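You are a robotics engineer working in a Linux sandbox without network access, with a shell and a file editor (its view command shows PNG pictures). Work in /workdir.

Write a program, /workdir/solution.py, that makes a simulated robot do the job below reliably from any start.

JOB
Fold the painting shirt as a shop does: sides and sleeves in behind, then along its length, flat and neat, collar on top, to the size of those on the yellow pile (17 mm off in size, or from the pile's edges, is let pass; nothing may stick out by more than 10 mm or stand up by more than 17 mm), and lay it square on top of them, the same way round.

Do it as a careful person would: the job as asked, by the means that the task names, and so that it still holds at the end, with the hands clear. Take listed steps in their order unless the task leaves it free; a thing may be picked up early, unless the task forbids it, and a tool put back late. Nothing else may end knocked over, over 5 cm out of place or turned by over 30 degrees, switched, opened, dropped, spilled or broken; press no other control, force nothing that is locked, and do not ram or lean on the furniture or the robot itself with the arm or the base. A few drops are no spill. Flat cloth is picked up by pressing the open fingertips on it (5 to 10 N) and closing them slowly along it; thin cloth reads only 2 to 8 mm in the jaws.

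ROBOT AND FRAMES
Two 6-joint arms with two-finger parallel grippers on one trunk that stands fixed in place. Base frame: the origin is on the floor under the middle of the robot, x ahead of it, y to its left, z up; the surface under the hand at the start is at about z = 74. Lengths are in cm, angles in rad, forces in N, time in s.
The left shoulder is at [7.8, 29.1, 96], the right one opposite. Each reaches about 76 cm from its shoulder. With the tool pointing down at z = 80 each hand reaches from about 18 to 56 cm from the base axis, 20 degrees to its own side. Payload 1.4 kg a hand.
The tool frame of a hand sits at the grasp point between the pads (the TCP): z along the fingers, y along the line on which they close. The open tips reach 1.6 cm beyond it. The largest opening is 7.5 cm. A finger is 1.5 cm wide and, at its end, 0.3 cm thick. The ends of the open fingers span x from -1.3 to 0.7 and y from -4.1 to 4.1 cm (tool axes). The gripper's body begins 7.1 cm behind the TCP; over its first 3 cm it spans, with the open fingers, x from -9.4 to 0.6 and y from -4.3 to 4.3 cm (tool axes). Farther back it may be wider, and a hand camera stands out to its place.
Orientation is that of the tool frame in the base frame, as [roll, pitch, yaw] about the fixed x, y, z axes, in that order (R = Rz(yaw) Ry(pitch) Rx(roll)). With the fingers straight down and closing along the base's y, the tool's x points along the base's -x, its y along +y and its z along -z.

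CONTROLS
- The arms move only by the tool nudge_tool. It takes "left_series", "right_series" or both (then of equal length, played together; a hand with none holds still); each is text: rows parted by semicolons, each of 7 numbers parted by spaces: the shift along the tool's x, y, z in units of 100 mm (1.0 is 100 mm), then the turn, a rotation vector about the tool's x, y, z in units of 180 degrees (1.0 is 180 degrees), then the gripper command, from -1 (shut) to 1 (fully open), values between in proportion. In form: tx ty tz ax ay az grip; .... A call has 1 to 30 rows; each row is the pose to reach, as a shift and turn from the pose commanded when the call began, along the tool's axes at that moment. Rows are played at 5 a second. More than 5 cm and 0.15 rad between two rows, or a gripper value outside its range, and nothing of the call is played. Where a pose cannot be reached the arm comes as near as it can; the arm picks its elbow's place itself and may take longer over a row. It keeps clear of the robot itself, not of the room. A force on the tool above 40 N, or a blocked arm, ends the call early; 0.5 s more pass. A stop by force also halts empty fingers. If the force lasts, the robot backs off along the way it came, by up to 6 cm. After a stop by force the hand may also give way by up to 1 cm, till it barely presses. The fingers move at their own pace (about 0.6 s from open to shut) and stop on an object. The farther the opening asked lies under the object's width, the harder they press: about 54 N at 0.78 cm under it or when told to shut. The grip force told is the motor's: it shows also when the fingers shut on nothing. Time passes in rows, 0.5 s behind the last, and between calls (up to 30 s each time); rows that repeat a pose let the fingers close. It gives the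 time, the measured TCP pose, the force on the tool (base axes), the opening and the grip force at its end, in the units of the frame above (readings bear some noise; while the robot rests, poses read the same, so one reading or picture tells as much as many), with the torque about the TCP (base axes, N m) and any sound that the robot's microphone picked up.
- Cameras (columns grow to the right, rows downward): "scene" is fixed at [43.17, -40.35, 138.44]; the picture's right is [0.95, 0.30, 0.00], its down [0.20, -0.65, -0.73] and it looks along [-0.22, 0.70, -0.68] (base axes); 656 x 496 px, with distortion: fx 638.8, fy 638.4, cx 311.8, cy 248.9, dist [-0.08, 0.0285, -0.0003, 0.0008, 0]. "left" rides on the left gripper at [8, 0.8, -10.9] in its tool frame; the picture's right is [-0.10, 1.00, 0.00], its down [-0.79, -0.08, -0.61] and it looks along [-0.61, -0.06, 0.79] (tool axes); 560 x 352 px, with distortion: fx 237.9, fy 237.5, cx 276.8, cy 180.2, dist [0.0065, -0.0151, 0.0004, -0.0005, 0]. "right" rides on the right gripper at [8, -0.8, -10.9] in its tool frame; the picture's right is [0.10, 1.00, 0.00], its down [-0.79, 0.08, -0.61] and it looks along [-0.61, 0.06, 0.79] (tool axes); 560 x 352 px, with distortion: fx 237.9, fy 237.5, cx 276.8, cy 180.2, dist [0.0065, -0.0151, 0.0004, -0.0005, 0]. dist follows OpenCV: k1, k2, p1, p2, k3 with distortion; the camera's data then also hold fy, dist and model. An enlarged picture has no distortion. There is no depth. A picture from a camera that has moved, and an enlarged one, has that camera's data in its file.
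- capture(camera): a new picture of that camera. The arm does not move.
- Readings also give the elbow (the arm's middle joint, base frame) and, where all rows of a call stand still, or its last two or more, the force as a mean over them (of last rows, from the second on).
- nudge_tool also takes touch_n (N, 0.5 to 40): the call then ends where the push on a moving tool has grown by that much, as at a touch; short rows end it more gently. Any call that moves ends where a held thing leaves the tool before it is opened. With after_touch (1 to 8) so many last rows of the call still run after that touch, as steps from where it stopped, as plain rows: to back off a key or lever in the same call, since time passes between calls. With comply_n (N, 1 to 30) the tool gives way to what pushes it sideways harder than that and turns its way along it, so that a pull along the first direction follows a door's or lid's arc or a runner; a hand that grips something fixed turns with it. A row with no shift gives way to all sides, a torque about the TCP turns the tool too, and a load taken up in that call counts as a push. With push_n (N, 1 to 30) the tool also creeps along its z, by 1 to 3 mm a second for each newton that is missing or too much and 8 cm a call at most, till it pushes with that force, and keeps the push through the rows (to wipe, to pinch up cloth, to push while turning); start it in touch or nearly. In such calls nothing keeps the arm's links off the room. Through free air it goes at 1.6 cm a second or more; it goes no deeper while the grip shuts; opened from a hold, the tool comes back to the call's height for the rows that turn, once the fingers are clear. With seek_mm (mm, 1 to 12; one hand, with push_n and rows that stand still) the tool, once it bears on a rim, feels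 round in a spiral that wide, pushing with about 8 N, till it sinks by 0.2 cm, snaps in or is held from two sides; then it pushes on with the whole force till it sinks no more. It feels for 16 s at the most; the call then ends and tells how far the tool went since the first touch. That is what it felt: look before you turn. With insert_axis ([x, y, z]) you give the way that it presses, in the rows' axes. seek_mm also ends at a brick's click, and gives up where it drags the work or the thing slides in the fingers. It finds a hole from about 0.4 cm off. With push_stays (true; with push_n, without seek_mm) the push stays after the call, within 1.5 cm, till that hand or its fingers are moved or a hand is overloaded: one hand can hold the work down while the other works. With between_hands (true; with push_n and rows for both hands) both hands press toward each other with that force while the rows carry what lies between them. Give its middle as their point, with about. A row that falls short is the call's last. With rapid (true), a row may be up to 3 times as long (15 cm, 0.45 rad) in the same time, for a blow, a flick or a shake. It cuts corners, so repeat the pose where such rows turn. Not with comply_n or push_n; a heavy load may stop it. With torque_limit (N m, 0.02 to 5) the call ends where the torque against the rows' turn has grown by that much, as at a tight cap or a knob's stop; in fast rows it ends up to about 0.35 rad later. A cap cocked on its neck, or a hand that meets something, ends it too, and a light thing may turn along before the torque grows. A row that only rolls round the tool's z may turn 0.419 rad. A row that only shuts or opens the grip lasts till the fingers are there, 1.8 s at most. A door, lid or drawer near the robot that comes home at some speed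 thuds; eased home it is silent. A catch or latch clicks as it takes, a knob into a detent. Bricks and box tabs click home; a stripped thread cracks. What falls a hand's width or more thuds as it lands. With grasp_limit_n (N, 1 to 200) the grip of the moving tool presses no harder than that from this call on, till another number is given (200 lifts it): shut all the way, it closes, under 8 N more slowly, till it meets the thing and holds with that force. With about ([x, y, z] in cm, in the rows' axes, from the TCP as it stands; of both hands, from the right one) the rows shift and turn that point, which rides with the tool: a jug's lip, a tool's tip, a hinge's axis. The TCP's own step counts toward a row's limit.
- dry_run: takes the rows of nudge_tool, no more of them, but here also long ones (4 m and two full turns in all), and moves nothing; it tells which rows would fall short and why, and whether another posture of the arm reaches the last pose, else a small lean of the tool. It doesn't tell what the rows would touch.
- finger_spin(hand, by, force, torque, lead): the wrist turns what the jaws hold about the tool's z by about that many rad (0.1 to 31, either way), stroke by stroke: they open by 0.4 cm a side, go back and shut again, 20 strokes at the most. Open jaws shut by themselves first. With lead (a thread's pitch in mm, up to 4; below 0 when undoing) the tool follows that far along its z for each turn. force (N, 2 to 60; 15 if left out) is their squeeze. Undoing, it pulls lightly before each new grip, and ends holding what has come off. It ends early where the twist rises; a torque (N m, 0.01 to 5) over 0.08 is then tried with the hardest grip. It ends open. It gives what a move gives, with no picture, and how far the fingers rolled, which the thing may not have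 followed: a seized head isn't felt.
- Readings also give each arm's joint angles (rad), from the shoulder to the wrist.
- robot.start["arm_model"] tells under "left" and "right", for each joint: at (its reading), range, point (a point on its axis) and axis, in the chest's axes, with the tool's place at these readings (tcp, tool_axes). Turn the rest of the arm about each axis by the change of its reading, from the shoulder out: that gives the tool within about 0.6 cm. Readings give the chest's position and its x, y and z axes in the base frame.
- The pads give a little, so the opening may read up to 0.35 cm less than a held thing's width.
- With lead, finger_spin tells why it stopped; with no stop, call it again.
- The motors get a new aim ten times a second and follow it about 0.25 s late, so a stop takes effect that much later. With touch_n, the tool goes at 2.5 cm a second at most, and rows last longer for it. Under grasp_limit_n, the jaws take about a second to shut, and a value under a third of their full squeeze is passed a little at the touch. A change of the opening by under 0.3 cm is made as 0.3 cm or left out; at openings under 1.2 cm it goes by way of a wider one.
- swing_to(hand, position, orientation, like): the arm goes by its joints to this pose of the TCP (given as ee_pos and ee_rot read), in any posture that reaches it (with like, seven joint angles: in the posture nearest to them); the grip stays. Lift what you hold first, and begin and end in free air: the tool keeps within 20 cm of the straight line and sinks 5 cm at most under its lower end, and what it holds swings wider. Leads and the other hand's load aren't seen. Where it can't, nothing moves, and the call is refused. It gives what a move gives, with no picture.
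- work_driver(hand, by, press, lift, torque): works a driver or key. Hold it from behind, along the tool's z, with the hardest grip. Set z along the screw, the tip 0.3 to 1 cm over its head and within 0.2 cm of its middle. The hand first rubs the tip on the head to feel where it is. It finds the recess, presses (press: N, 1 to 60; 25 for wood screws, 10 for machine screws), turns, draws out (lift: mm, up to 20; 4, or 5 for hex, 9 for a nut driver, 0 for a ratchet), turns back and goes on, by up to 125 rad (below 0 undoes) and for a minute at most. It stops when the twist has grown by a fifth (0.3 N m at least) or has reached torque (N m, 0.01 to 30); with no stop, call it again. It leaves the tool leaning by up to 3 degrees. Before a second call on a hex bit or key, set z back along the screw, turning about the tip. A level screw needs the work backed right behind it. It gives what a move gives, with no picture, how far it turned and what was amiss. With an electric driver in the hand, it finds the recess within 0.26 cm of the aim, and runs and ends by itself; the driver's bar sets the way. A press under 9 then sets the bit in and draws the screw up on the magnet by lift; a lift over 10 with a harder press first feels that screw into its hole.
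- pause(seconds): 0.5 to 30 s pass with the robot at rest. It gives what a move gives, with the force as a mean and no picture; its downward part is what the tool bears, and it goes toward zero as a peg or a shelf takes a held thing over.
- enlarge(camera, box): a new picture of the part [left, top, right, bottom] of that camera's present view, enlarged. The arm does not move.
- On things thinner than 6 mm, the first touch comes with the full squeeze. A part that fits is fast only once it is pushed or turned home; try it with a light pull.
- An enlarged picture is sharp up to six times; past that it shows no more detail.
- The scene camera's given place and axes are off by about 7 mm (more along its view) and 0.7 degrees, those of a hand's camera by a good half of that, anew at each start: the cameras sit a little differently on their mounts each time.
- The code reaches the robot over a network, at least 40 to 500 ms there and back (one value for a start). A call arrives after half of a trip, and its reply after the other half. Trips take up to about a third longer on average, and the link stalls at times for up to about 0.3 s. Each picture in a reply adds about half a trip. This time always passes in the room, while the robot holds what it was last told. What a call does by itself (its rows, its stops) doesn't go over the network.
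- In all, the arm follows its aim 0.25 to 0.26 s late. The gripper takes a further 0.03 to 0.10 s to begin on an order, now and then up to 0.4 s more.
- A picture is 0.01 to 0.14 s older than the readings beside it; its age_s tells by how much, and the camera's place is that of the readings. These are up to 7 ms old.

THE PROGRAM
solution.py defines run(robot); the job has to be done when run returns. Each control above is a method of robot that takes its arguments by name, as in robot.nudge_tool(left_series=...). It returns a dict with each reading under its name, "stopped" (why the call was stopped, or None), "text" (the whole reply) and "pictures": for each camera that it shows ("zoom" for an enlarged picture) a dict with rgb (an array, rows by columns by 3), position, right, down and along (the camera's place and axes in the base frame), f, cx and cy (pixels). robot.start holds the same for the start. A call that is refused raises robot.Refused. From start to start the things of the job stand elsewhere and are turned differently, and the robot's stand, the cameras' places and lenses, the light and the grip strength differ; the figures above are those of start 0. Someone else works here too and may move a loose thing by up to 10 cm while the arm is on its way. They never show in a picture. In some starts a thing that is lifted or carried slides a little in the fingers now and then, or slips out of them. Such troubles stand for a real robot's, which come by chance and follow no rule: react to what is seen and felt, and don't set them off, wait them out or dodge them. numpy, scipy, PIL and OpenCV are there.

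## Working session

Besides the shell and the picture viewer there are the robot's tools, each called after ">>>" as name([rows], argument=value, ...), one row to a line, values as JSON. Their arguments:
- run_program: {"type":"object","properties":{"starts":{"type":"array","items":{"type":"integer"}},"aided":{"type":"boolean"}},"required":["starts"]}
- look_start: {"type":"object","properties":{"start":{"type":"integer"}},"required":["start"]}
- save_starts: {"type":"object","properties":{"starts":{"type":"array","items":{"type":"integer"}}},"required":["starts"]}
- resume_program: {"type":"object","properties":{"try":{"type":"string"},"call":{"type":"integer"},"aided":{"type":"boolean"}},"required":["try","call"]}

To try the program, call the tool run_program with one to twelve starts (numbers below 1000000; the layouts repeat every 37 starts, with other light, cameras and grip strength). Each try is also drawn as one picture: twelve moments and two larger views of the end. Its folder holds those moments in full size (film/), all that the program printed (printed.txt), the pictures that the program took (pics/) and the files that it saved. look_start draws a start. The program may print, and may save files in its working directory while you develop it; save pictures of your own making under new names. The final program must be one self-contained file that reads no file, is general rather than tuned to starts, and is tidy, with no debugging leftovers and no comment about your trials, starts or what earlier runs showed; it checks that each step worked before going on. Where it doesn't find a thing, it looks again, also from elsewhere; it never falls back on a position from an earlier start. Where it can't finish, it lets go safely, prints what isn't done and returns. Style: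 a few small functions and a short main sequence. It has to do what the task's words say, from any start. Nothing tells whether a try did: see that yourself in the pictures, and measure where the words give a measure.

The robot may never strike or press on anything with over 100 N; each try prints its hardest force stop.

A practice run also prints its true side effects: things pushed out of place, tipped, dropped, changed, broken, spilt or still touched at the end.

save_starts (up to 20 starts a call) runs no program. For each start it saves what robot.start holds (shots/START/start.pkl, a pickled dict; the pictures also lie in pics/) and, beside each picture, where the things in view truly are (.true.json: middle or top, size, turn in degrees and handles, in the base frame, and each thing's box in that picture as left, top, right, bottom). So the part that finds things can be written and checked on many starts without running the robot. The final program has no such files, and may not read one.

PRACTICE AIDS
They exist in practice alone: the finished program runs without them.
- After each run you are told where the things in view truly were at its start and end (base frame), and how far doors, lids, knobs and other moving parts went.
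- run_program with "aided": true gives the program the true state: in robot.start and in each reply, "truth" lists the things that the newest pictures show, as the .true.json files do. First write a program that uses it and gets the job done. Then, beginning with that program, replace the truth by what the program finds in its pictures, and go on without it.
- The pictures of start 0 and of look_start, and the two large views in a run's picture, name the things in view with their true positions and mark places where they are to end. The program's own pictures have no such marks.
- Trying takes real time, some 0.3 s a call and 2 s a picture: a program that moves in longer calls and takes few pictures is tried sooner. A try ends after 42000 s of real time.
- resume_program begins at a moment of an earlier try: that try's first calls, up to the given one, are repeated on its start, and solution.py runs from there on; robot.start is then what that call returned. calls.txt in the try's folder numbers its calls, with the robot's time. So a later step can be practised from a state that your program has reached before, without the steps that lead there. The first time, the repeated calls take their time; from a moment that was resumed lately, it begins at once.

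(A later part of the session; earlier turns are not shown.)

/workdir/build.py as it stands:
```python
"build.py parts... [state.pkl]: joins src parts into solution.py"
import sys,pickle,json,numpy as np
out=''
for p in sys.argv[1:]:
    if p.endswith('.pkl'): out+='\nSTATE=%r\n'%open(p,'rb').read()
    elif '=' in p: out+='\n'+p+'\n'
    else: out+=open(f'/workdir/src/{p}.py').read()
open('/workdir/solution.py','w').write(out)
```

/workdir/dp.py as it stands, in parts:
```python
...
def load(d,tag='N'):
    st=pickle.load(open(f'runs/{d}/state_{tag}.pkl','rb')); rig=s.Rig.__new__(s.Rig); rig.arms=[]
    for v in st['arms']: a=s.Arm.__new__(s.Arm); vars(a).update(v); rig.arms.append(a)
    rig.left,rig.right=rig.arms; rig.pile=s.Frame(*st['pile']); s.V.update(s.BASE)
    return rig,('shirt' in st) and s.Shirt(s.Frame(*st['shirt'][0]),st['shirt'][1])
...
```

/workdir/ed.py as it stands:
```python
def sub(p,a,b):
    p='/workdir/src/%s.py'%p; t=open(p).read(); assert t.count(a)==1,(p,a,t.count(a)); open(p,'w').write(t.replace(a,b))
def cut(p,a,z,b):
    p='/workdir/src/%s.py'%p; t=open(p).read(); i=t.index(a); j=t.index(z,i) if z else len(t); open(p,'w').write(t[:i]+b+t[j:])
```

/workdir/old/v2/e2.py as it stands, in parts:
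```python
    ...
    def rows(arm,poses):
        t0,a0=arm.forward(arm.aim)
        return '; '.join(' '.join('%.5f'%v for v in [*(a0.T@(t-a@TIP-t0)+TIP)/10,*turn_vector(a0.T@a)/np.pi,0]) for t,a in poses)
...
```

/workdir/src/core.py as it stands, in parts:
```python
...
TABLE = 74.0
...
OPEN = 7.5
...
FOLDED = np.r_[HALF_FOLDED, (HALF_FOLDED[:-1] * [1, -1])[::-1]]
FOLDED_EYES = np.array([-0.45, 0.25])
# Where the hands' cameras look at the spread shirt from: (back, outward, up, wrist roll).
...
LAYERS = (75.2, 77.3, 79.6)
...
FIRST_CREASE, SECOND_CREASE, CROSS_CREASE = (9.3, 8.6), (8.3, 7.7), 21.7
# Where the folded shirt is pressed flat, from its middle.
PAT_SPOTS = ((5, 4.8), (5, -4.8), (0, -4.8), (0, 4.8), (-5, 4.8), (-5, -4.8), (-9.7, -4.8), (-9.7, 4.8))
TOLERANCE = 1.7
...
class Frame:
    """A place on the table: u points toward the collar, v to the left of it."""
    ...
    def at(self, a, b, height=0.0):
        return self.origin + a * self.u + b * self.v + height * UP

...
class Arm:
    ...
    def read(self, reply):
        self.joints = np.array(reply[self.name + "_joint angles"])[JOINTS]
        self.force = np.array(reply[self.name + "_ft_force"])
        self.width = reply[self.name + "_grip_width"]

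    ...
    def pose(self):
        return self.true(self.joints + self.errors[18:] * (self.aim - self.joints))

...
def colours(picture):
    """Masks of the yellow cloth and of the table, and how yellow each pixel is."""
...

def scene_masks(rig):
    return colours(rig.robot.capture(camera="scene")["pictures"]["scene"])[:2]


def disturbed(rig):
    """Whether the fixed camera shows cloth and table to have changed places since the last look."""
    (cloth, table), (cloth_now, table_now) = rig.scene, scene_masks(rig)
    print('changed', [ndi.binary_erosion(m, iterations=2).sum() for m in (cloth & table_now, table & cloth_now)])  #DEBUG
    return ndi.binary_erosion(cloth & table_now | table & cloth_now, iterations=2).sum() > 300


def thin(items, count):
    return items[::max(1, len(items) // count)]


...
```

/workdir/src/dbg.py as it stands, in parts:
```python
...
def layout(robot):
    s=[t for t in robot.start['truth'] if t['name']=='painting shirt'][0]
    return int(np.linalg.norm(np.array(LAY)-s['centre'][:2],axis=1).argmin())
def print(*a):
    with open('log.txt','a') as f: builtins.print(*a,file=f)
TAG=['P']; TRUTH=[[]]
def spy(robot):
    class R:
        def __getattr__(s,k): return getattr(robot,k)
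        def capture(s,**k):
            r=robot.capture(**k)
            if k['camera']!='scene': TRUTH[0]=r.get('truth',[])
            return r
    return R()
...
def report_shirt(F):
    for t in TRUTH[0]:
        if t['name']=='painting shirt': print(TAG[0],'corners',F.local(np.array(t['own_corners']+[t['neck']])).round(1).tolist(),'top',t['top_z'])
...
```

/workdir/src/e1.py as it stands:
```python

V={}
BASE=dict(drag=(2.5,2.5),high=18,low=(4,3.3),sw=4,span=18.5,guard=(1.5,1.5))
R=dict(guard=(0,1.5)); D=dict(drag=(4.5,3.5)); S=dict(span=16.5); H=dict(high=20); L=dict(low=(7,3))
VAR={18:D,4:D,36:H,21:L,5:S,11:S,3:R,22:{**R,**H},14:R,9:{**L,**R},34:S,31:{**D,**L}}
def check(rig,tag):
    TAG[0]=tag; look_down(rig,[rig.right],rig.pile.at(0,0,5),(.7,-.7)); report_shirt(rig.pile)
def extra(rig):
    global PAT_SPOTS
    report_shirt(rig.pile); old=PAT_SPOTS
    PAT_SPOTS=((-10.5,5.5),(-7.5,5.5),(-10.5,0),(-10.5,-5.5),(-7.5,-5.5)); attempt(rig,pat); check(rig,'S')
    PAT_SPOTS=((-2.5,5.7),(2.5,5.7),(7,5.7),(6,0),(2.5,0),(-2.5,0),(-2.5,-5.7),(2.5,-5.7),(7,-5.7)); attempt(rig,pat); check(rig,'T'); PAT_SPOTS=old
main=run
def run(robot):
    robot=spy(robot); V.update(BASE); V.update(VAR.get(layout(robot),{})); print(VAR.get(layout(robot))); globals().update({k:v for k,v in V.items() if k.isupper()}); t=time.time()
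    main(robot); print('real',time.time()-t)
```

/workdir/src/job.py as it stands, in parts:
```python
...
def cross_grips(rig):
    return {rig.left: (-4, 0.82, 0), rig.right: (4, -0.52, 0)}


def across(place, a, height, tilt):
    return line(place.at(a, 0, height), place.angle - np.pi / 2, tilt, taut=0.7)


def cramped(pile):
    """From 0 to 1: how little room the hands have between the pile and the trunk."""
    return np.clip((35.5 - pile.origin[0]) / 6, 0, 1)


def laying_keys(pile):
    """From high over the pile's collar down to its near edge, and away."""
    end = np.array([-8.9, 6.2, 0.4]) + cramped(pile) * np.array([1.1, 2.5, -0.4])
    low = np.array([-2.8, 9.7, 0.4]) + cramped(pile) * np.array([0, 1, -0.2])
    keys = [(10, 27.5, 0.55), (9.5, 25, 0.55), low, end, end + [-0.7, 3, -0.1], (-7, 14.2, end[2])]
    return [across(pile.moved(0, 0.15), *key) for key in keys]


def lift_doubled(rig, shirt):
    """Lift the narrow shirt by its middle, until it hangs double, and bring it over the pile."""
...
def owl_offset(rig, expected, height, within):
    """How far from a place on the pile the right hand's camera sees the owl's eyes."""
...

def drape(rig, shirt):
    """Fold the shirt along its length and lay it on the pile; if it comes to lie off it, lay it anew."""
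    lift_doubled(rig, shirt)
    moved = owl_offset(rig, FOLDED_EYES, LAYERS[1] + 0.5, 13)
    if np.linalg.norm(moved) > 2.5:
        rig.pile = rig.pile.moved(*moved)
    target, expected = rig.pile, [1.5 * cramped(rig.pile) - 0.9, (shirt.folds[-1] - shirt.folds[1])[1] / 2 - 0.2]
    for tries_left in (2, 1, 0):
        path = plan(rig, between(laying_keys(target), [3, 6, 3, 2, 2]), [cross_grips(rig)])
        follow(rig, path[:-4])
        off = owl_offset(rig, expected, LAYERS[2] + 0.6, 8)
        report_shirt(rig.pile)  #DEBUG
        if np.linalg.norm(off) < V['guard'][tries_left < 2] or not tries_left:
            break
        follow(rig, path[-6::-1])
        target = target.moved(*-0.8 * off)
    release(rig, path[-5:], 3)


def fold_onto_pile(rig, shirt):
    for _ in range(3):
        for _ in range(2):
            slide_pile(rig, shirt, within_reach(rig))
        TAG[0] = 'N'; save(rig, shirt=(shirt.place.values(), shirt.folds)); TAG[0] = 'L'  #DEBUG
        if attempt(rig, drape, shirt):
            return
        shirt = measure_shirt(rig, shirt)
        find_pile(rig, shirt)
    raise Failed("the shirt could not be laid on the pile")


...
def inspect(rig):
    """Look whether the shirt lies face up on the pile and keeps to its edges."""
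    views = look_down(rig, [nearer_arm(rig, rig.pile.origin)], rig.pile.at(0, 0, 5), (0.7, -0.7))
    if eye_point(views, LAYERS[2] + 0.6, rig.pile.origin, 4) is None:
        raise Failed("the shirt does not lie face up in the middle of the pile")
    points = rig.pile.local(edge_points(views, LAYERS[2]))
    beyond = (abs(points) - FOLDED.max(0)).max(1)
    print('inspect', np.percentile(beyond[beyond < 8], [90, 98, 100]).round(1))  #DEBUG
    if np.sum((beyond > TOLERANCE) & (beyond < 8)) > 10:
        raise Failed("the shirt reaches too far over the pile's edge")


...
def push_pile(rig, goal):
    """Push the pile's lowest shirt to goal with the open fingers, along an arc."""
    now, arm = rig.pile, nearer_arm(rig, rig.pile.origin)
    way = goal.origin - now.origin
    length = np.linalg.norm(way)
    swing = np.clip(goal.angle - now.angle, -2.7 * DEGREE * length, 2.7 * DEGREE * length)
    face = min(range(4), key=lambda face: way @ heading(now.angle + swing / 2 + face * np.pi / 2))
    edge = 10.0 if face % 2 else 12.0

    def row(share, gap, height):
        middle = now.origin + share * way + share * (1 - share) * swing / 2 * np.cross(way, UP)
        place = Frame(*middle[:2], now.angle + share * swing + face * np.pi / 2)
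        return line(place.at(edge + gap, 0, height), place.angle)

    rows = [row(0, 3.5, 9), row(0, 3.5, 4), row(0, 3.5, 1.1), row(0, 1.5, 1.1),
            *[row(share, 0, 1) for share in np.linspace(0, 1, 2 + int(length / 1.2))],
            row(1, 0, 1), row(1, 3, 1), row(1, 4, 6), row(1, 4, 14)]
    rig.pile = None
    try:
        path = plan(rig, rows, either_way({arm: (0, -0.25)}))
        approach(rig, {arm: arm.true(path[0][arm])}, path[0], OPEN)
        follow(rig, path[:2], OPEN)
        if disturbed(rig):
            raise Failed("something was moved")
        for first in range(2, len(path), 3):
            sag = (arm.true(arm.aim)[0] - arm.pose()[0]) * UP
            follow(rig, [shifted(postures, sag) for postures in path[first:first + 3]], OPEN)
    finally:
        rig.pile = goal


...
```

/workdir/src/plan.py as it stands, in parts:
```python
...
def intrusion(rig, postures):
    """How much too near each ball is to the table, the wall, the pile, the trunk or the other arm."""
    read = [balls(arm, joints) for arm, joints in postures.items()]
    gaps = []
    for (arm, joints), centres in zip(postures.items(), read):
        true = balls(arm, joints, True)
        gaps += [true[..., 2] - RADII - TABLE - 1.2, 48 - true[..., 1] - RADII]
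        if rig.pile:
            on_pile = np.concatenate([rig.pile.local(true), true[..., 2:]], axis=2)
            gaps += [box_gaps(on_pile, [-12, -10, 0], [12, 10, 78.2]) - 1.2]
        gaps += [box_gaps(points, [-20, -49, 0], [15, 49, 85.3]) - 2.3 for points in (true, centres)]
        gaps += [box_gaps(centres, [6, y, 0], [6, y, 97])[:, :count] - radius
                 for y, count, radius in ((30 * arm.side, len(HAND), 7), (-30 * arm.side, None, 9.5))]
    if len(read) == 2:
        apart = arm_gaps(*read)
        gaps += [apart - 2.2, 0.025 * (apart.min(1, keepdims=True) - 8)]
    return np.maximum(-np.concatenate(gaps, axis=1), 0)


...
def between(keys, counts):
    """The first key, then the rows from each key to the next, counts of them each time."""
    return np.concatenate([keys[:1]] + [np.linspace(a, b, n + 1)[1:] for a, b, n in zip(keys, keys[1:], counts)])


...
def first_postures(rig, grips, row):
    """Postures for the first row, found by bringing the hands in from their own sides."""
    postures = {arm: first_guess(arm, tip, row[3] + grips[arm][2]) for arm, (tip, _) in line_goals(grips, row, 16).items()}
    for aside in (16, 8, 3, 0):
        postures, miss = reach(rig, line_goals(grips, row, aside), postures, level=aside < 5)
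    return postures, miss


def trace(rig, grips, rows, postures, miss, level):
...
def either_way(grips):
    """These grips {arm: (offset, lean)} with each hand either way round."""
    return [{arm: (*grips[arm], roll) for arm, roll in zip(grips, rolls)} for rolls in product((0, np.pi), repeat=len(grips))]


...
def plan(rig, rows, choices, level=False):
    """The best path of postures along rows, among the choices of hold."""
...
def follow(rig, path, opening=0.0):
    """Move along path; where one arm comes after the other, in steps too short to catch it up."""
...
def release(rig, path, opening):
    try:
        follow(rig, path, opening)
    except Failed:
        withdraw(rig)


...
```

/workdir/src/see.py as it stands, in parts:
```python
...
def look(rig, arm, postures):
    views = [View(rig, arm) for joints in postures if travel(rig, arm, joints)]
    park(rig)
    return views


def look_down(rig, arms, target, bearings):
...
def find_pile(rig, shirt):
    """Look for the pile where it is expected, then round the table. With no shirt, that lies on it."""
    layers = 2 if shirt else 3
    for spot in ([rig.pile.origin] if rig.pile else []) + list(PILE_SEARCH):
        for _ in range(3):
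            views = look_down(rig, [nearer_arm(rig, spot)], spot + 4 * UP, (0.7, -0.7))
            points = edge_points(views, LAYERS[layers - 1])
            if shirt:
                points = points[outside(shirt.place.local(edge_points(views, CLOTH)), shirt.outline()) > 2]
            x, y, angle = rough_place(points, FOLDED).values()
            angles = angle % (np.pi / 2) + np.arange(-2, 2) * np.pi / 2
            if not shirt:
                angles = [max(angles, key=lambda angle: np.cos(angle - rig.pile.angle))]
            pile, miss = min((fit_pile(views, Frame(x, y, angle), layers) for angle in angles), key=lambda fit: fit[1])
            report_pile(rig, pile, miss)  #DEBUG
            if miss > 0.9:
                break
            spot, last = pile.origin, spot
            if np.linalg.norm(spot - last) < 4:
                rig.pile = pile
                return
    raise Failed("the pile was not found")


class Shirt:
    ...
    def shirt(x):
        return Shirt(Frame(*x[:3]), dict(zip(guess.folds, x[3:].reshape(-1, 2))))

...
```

View /workdir/pics/C.png

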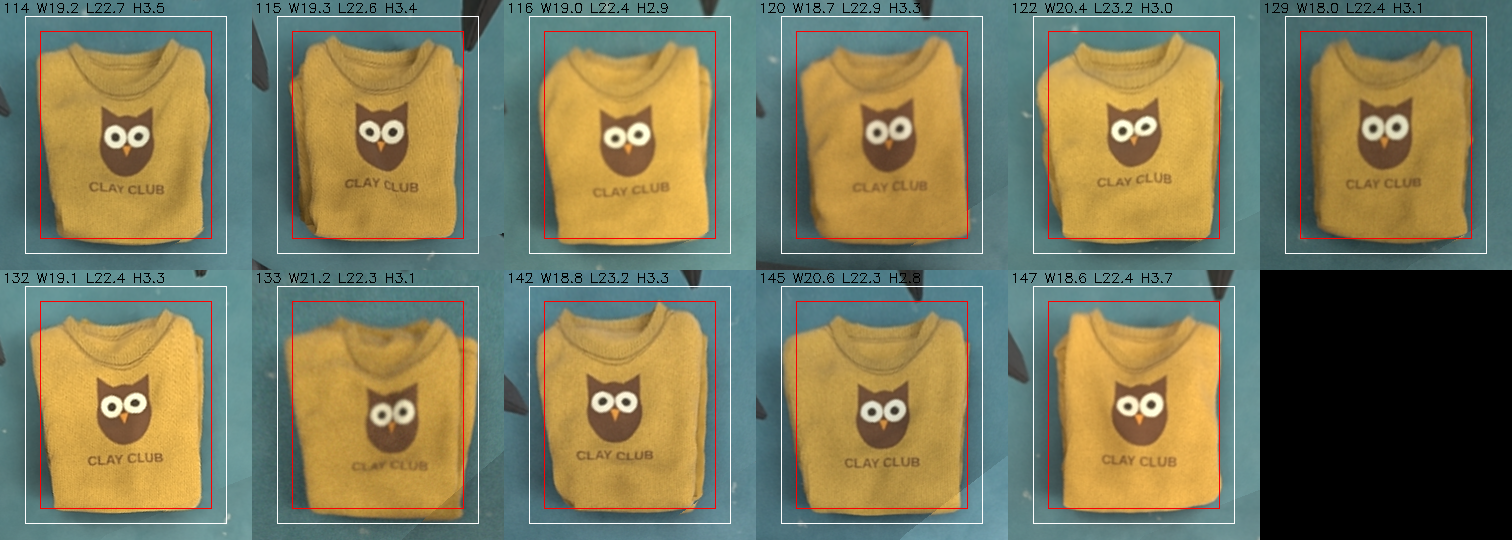

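View /workdir/pics/B.png

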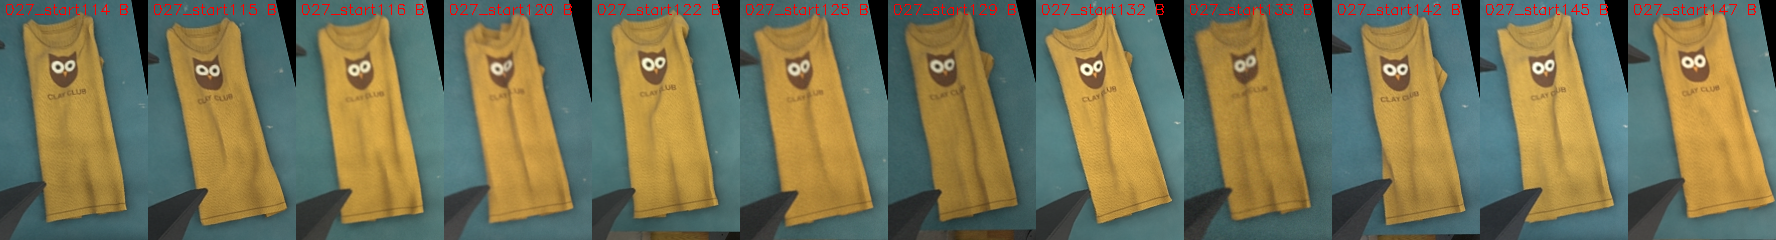

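```bash
cd /workdir; grep -E "^(pile|push)" runs/027_start125/log.txt; grep -B6 -A6 "was moved" runs/027_start147/log.txt | cut -c1-140; for d in runs/027_*; do echo ${d##*start} $(grep -E "^(push|pile [ND])" $d/log.txt | sed -E 's/miss.*lower/lo/; s/pile //; s/push to/>/' ) $(grep real $d/log.txt | cut -c1-9); done
```

```text
pile P (43.9 -45.8 -24) miss 0.14 err (-1.2 -0.8 0) lower (0.7 0.7 -3)
pile P (44.2 -45.9 -24) miss 0.18 err (-0.9 -0.7 0) lower (0.7 0.7 -3)
pile N (43.9 -45.9 -24) miss 0.17 err (-1.2 -0.8 0) lower (0.7 0.7 -3)
push to (46.0 -24.0 13)
pile N (47.8 -28.3 -81) miss 0.48 err (-0.7 -2.1 -91) lower (1.1 -4.0 -10)
pile N (47.1 -27.5 95) miss 0.50 err (-1.2 -1.2 85) lower (1.1 -4.0 -10)
push to (43.9 -45.9 -24)
pile D (44.9 -47.0 -27) miss 0.31 err (-0.9 -0.8 -1) lower (0.6 0.3 -5)
shut 79.4 left 0.30 [-0.1  0.2  0.1] right 0.26 [-0.3 -0.1 -0.5]
held [(0.3, [0.4, 0.1, 0.1]), (0.23, [-0.2, 0.2, -0.2])]
folds [24.6 -6.5] 11.3 [-1] [8.7 7.8] eyes [32.8  0.1] [-0.9 -0.3  0.1  5.7]
A corners [[0.3, 16.3], [-0.1, -2.6], [32.7, 3.2], [34.6, 24.8], [43.1, 0.5]] top 76.0
plan 1 1.3 1.9 9 1.3 gap 3.5
changed [np.int64(0), np.int64(346)]
Drawing back: something was moved
folds [24.2 -6.5] 11.3 [-1] [8.8 7.7] eyes [33.   0.1] [-0.9 -0.4  0.1  4.7]
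pile B (43.2 -39.9 27) miss 0.26 err (-0.9 0.0 1) lower (0.8 0.1 -3)
plan 1 1.3 1.9 9 1.3 gap 3.3
changed [np.int64(0), np.int64(295)]
press left 8.00 -0.1 14.8 right 8.00 0.2 7.1
shut 154.4 left 0.30 [-0.4  0.2 -0.1] right 0.26 [-0.1 -0.2  0.1]
114 N (36.2 -45.9 -15) lo (0.9 0.4 -2) > (36.8 -29.9 11) N (37.8 -30.7 12) lo (1.3 0.7 0) > (36.2 -45.9 -15) D (36.9 -45.2 -15) lo (0.9 0.1 -1) real 3177
115 N (37.6 -28.9 31) lo (0.8 0.1 -2) real 3094
116 N (39.5 -48.6 -24) lo (0.7 0.7 -3) > (40.5 -29.6 18) N (41.7 -30.3 18) lo (1.2 0.4 0) > (39.5 -48.6 -24) D (40.1 -47.8 -23) lo (0.7 0.6 -1) real 3053
120 N (32.2 -33.4 10) lo (1.3 0.9 -3) > (31.1 -26.5 6) N (31.2 -27.7 10) lo (1.3 0.8 0) > (30.7 -23.7 5) N (31.0 -25.1 8) lo (1.3 0.8 0) > (32.2 -33.4 10) D (31.5 -33.4 10) lo (1.4 0.8 0) real 3264
122 N (50.3 -33.2 12) lo (1.3 0.9 -3) > (47.6 -20.5 12) N (46.6 -20.1 17) lo (1.3 -1.2 -3) > (50.3 -33.2 12) D (50.2 -34.8 8) lo (1.5 -0.7 -1) real 3174
125 N (43.9 -45.9 -24) lo (0.7 0.7 -3) > (46.0 -24.0 13) N (47.8 -28.3 -81) lo (1.1 -4.0 -10) N (47.1 -27.5 95) lo (1.1 -4.0 -10) > (43.9 -45.9 -24) D (44.9 -47.0 -27) lo (0.6 0.3 -5) real 3219
129 N (45.4 -34.9 -5) lo (1.0 -0.2 -2) > (44.9 -24.9 11) N (45.1 -24.4 14) lo (1.3 -0.8 -1) > (45.4 -34.9 -5) D (45.9 -34.2 -6) lo (0.8 0.7 3) real 3322
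132 N (40.7 -36.2 31) lo (0.8 0.1 -2) > (37.9 -29.7 16) N (38.4 -30.8 19) lo (1.2 0.4 0) > (40.7 -36.2 31) D (40.5 -37.5 29) lo (0.8 1.6 4) real 3179
133 N (32.4 -40.5 -21) lo (0.7 0.7 -3) > (35.8 -24.9 -4) N (35.5 -23.9 1) lo (1.2 -1.5 -1) > (32.4 -40.5 -21) D (30.9 -39.9 -27) lo (1.1 -0.2 0) real 3399
142 N (37.5 -32.8 6) lo (1.3 0.7 -3) real 2954
145 N (35.3 -37.2 -15) lo (1.0 0.3 -3) > (36.5 -27.3 1) N (36.8 -26.7 4) lo (1.4 -1.2 -1) > (35.3 -37.2 -15) D (34.5 -36.7 -23) lo (1.2 0.2 5) real 3405
147 N (43.1 -39.9 27) lo (0.8 0.1 -3) > (39.5 -30.6 16) N (39.6 -31.6 19) lo (1.2 0.4 -1) > (43.1 -39.9 27) D (42.9 -41.0 27) lo (1.0 0.6 1) real 3442
```

```bash
cd /workdir; export OMP_NUM_THREADS=1; cat > t9.py <<'E'
import numpy as np, solution as s, dp, re, glob
for d in sorted(glob.glob('runs/027_*')):
    L=open(d+'/log.txt').read().split('\n'); rig,_=dp.load(d[5:]); o=[]
    for i,l in enumerate(L):
        if l.startswith('push to'):
            num=lambda l:[float(x) for x in re.search(r'\((.*?)\)',l)[1].split()]
            p=num([x for x in L[:i] if x.startswith('pile')][-1]); g=num(l); rig.pile=s.Frame(*p[:2],np.radians(p[2])); G=s.Frame(*g[:2],np.radians(g[2]))
            def pl(rig,rows,choices,level=False):
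                t=[]
                for grips in choices:
                    P,m=s.first_postures(rig,grips,rows[0]); path,ms=s.trace(rig,grips,rows,P,m,False); t.append('%.2f'%(ms[0]+ms.max()+ms.mean()))
                o.append(' '.join(t)+' lower '+[x for x in L[i:] if x.startswith('pile')][0].split('lower')[1]); raise s.Failed
            s.plan=pl
            try: s.push_pile(rig,G)
            except s.Failed: pass
    print(d[-3:],' | '.join(o))
E
python t9.py; ls runs/027_start125/film
```

```text
114 0.02 0.66 lower  (1.3 0.7 0) | 0.01 0.01 lower  (0.9 0.1 -1)
115 
116 0.02 0.59 lower  (1.2 0.4 0) | 0.01 0.01 lower  (0.7 0.6 -1)
120 0.01 1.92 lower  (1.3 0.8 0) | 0.01 0.83 lower  (1.3 0.8 0) | 0.01 0.09 lower  (1.4 0.8 0)
122 1.05 0.48 lower  (1.3 -1.2 -3) | 0.01 0.01 lower  (1.5 -0.7 -1)
125 0.02 0.04 lower  (1.1 -4.0 -10) | 0.55 0.62 lower  (0.6 0.3 -5)
129 0.02 0.01 lower  (1.3 -0.8 -1) | 0.01 0.01 lower  (0.8 0.7 3)
132 0.37 4.44 lower  (1.2 0.4 0) | 0.01 0.01 lower  (0.8 1.6 4)
133 0.01 0.01 lower  (1.2 -1.5 -1) | 0.01 0.75 lower  (1.1 -0.2 0)
142 
145 0.01 0.01 lower  (1.4 -1.2 -1) | 0.01 0.03 lower  (1.2 0.2 5)
147 0.82 5.33 lower  (1.2 0.4 -1) | 0.01 0.01 lower  (1.0 0.6 1)
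00_0s.png
01_22s.png
02_39s.png
03_68s.png
04_87s.png
05_112s.png
06_135s.png
07_155s.png
08_197s.png
09_225s.png
10_275s.png
11_294s.png
```

```bash
cd /workdir; awk 'NR>=100 && NR<=135' runs/027_start125/calls.txt | cut -c1-210; ls runs/027_start125/pics | tail -5
```

```text
100 133.3 s swing_to
101 134.8 s nudge_tool
102 134.9 s capture
103 136.1 s nudge_tool
104 137.3 s nudge_tool
105 138.5 s nudge_tool
106 139.6 s nudge_tool
107 140.8 s nudge_tool
108 142.0 s nudge_tool
109 143.2 s nudge_tool
110 144.6 s nudge_tool
111 145.9 s nudge_tool
112 147.4 s swing_to
113 148.5 s swing_to
114 148.6 s capture
115 149.8 s swing_to
116 149.9 s capture
117 151.1 s swing_to
118 151.2 s capture
119 152.7 s swing_to
120 152.8 s capture
121 154.0 s swing_to
122 154.1 s capture
123 155.3 s swing_to
124 155.4 s capture
125 157.8 s nudge_tool
126 159.0 s swing_to
127 160.4 s swing_to
128 161.8 s nudge_tool
129 161.8 s capture
130 163.8 s nudge_tool
131 168.4 s nudge_tool
132 174.2 s nudge_tool
133 174.2 s capture
134 182.1 s nudge_tool
135 186.1 s nudge_tool
230_right.png
232_right.json
232_right.png
235_scene.json
235_scene.png
```

```bash
cd /workdir; export OMP_NUM_THREADS=1; cat runs/02[4-7]_*/log.txt | grep ^changed | sed -E 's/np.int64//g; s/[^0-9 ]//g' | sort -n | tail -4; python - <<'E'
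from ed import *
cut('core','def scene_masks','def thin','''def scene_masks(rig):
    return colours(rig.robot.capture(camera="scene")["pictures"]["scene"])[:2]


def disturbed(rig):
    """Whether the fixed camera shows bare table where cloth lay at the last look."""
    bared = ndi.binary_erosion(rig.scene[0] & scene_masks(rig)[1], iterations=2).sum()
    print('changed', bared)  #DEBUG
    return bared > 300


''')
sub('see','''            if not shirt:
                angles''','''            if rig.pile:
                angles''')
cut('job','def drape(','def fold_onto_pile','''def laying_path(rig, target):
    path = plan(rig, between(laying_keys(target), [3, 6, 3, 2, 2]), [cross_grips(rig)])
    return path[:-4], path[-5:]


def drape(rig, shirt):
    """Fold the shirt along its length and lay it on the pile; if it comes to lie off it, lay it anew."""
    skew = 0.02 + 0.015 * next(iter(shirt.folds))     # the shoulder that was folded first spreads more
    target = rig.pile.moved(0, 0, -skew)
    down, away = laying_path(rig, target)
    lift_doubled(rig, shirt)
    moved = owl_offset(rig, FOLDED_EYES, LAYERS[1] + 0.5, 13)
    if np.linalg.norm(moved) > 2.5:
        rig.pile, target = rig.pile.moved(*moved), target.moved(*moved)
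        down, away = laying_path(rig, target)
    follow(rig, down)
    eyes = [1.5 * cramped(rig.pile) - 0.9, (shirt.folds[-1] - shirt.folds[1])[1] / 2 + 0.2]
    for _ in range(2):
        off = owl_offset(rig, eyes, LAYERS[2] + 0.6, 8)
        if np.linalg.norm(off) < 1.6:
            break
        up, target = down[-2::-1], target.moved(*-0.8 * off)
        down, away = laying_path(rig, target)
        follow(rig, up + down)
    release(rig, away, 3)


''')
sub('job','across(pile.moved(0, 0.15), *key)','across(pile, *key)')
sub('job','''    beyond = (abs(points) - FOLDED.max(0)).max(1)
    print('inspect', np.percentile(beyond[beyond < 8], [90, 98, 100]).round(1))  #DEBUG
    if np.sum((beyond > TOLERANCE) & (beyond < 8)) > 10:''','''    beyond = (abs(points) - PILE_HALF).max(1)
    print('inspect', np.percentile(beyond[beyond < 4], [90, 98, 100]).round(1))  #DEBUG
    if np.sum((beyond > TOLERANCE) & (beyond < 4)) > 10:''')
sub('core','FOLDED_EYES = ','PILE_HALF = np.array([11.4, 9.4])\nFOLDED_EYES = ')
sub('job','edge = 10.0 if face % 2 else 12.0','edge = PILE_HALF[face % 2] + 0.4')
sub('job','''    rows = [row(0, 3.5, 9), row(0, 3.5, 4), row(0, 3.5, 1.1), row(0, 1.5, 1.1),
            *[row(share, 0, 1) for share in np.linspace(0, 1, 2 + int(length / 1.2))],
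            row(1, 0, 1), row(1, 3, 1), row(1, 4, 6), row(1, 4, 14)]''','''    rows = [row(0, 3.5, 9), row(0, 3.5, 5), row(0, 3.5, 1.1), row(0, 1.5, 0.9),
            *[row(share, 0, 0.9) for share in np.linspace(0, 1, 2 + int(length / 1.2))],
            row(1, 0, 0.9), row(1, 3, 1), row(1, 4, 6), row(1, 4, 14)]''')
sub('job','plan(rig, rows, either_way({arm: (0, -0.25)}))','plan(rig, rows, [{arm: (0, -0.25, 0)}], level=True)')
sub('job','''path[first:first + 3]], OPEN)
''','''path[first:first + 3]], OPEN)
            print('pz %.1f %.0f' % (arm.pose()[0][2] - TABLE, arm.force[2]))  #DEBUG
''')
sub('core','PAT_SPOTS = ((5, 4.8), (5, -4.8), (0, -4.8), (0, 4.8), (-5, 4.8), (-5, -4.8), (-9.7, -4.8), (-9.7, 4.8))','''PAT_SPOTS = ((5, 4.8), (5, -4.8), (0, -4.8), (0, 4.8), (-5, 4.8), (-5, -4.8), (-9.7, -4.8), (-9.7, 4.8),
             (-7.5, 5.3), (-2.5, 5.5), (2.5, 5.5), (7, 5.5), (6, 0), (1, 0), (7, -5.5), (2.5, -5.5), (-2.5, -5.5), (-7.5, -5.3))''')
open('src/e1.py','w').write('''
V={}
BASE=dict(drag=(2.5,2.5),high=18,low=(4,3.3),sw=4,span=16.5,FIRST_CREASE=(8.9,8.6),SECOND_CREASE=(7.9,7.7))
S=dict(span=14.5); H=dict(high=16.5); D=dict(drag=(3.5,2))
VAR={18:{},4:{},36:S,21:S,11:{},14:S,22:H,6:H,12:D,0:D,28:{**S,**H},33:{}}
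def check(rig,tag):
    TAG[0]=tag; look_down(rig,[rig.right],rig.pile.at(0,0,5),(.7,-.7)); report_shirt(rig.pile)
def extra(rig): rig.pile and report_shirt(rig.pile)
main=run
def run(robot):
    robot=spy(robot); V.update(BASE); V.update(VAR.get(layout(robot),{})); print(VAR.get(layout(robot))); globals().update({k:v for k,v in V.items() if k.isupper()}); t=time.time()
    main(robot); print('real',time.time()-t)
''')
E
python build.py core plan see job main dbg e1; time (python mock.py 18 4 36 21 12 > m1.txt & python mock.py 14 11 6 0 28 > m2.txt; wait); cat m1.txt m2.txt | sed -E 's/travel via[^|]*\|//g'
```

```text
 13 73
 14 30
 26 0
 28 0

 18 1.4/1.9@23 g2 | 1.2/1.7@9 g2 | push to (45.7 -22.8 12) | 0.0/0.0@19 | 0.1/0.1@3 g8 | 0.6/0.6@0 g5 | 0.0/0.1@14 | push to (46.1 -35.8 -9) | 0.0/0.0@19 | 
 4   1.9/2.3@22 g2 | 1.3/2.3@9 g4 | 0.2/0.3@14 g7 | 0.7/0.7@0 g5 | 0.0/0.0@14 | 
 36 1.6/1.9@3 g2 | 1.0/1.8@10 g2 | push to (40.4 -26.7 16) | 0.4/0.4@0 | 0.1/0.1@2 g8 | 0.6/0.6@0 g5 | 0.0/0.0@14 | push to (44.7 -39.0 23) | 0.0/0.0@0 | 
 21 1.0/1.3@6 g4 | 0.9/1.4@9 g5 | push to (39.0 -28.5 16) | 0.2/0.2@0 | 0.1/0.1@4 g8 | 0.6/0.6@0 g5 | 0.0/0.0@14 | push to (41.6 -35.0 28) | 0.0/0.0@0 | 
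 12 1.1/1.4@22 g4 | 0.9/1.5@9 g5 | push to (44.1 -25.1 15) | 0.0/0.0@22 | 0.1/0.1@3 g8 | 0.6/0.6@0 g5 | 0.0/0.0@14 | push to (43.4 -41.1 -20) | 0.0/0.0@22 | 
 14 0.9/1.3@6 g5 | 0.9/1.5@9 g4 | push to (49.6 -23.5 9) | 0.0/0.2@27 | 0.4/0.4@0 g8 | 0.6/0.6@0 g5 | 0.1/0.2@14 | push to (46.2 -45.2 -27) | 0.0/0.3@27 | 
 11 1.4/1.8@21 g3 | 1.1/1.8@9 g3 | push to (49.0 -21.6 9) | 0.3/0.3@0 | 0.3/0.3@0 g8 | 0.6/0.6@0 g5 | 0.1/0.2@11 | push to (50.6 -31.5 9) | 0.0/0.0@0 | 
 6 1.4/1.7@21 g2 | 1.0/1.5@9 g4 | push to (44.3 -25.5 14) | 0.0/0.0@0 | 0.1/0.2@4 g8 | 0.6/0.6@0 g5 | 0.0/0.0@14 | push to (45.1 -38.5 -7) | 0.0/0.0@19 | 
 0 0.8/1.3@23 g4 | 0.8/1.4@9 g5 | push to (36.9 -25.9 -4) | 0.0/0.0@0 | 0.1/0.1@4 g8 | 0.6/0.6@0 g5 | 0.0/0.0@14 | push to (34.3 -35.6 -26) | 0.0/0.0@17 | 
 28 1.4/1.6@21 g2 | 0.9/1.5@9 g4 | push to (35.8 -29.4 5) | 0.1/0.1@0 | 0.1/0.1@3 g8 | 0.6/0.6@0 g5 | 0.0/0.0@14 | push to (38.5 -42.1 19) | 0.0/0.0@0 | 
real	2m13.822s
user	3m51.237s
sys	0m0.186s
```

```bash
cd /workdir && ls && wc -l src/*.py solution.py && cat src/e1.py && cat build.py
```

```text
build.py
common.py
cor.py
crop.py
dif.py
dp.py
ed.py
fin.py
kin.py
lv.py
m1.txt
m2.txt
mkstate32.py
mkviews.py
mock.py
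mont.py
old
pics
raw.py
runs
shots
side.py
sk2.py
skew.npy
skew.py
solution.py
src
start0
summ.py
t1.py
t2.py
t4.py
t5.py
t6.py
t7.py
t8.py
t9.py
tops.sh
vis.py
   404 src/core.py
    51 src/dbg.py
    12 src/e1.py
   234 src/job.py
    36 src/main.py
   251 src/plan.py
   191 src/see.py
  1179 solution.py
  2358 total

V={}
BASE=dict(drag=(2.5,2.5),high=18,low=(4,3.3),sw=4,span=16.5,FIRST_CREASE=(8.9,8.6),SECOND_CREASE=(7.9,7.7))
S=dict(span=14.5); H=dict(high=16.5); D=dict(drag=(3.5,2))
VAR={18:{},4:{},36:S,21:S,11:{},14:S,22:H,6:H,12:D,0:D,28:{**S,**H},33:{}}
def check(rig,tag):
    TAG[0]=tag; look_down(rig,[rig.right],rig.pile.at(0,0,5),(.7,-.7)); report_shirt(rig.pile)
def extra(rig): rig.pile and report_shirt(rig.pile)
main=run
def run(robot):
    robot=spy(robot); V.update(BASE); V.update(VAR.get(layout(robot),{})); print(VAR.get(layout(robot))); globals().update({k:v for k,v in V.items() if k.isupper()}); t=time.time()
    main(robot); print('real',time.time()-t)
"build.py parts... [state.pkl]: joins src parts into solution.py"
import sys,pickle,json,numpy as np
out=''
for p in sys.argv[1:]:
    if p.endswith('.pkl'): out+='\nSTATE=%r\n'%open(p,'rb').read()
    elif '=' in p: out+='\n'+p+'\n'
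    else: out+=open(f'/workdir/src/{p}.py').read()
open('/workdir/solution.py','w').write(out)
```

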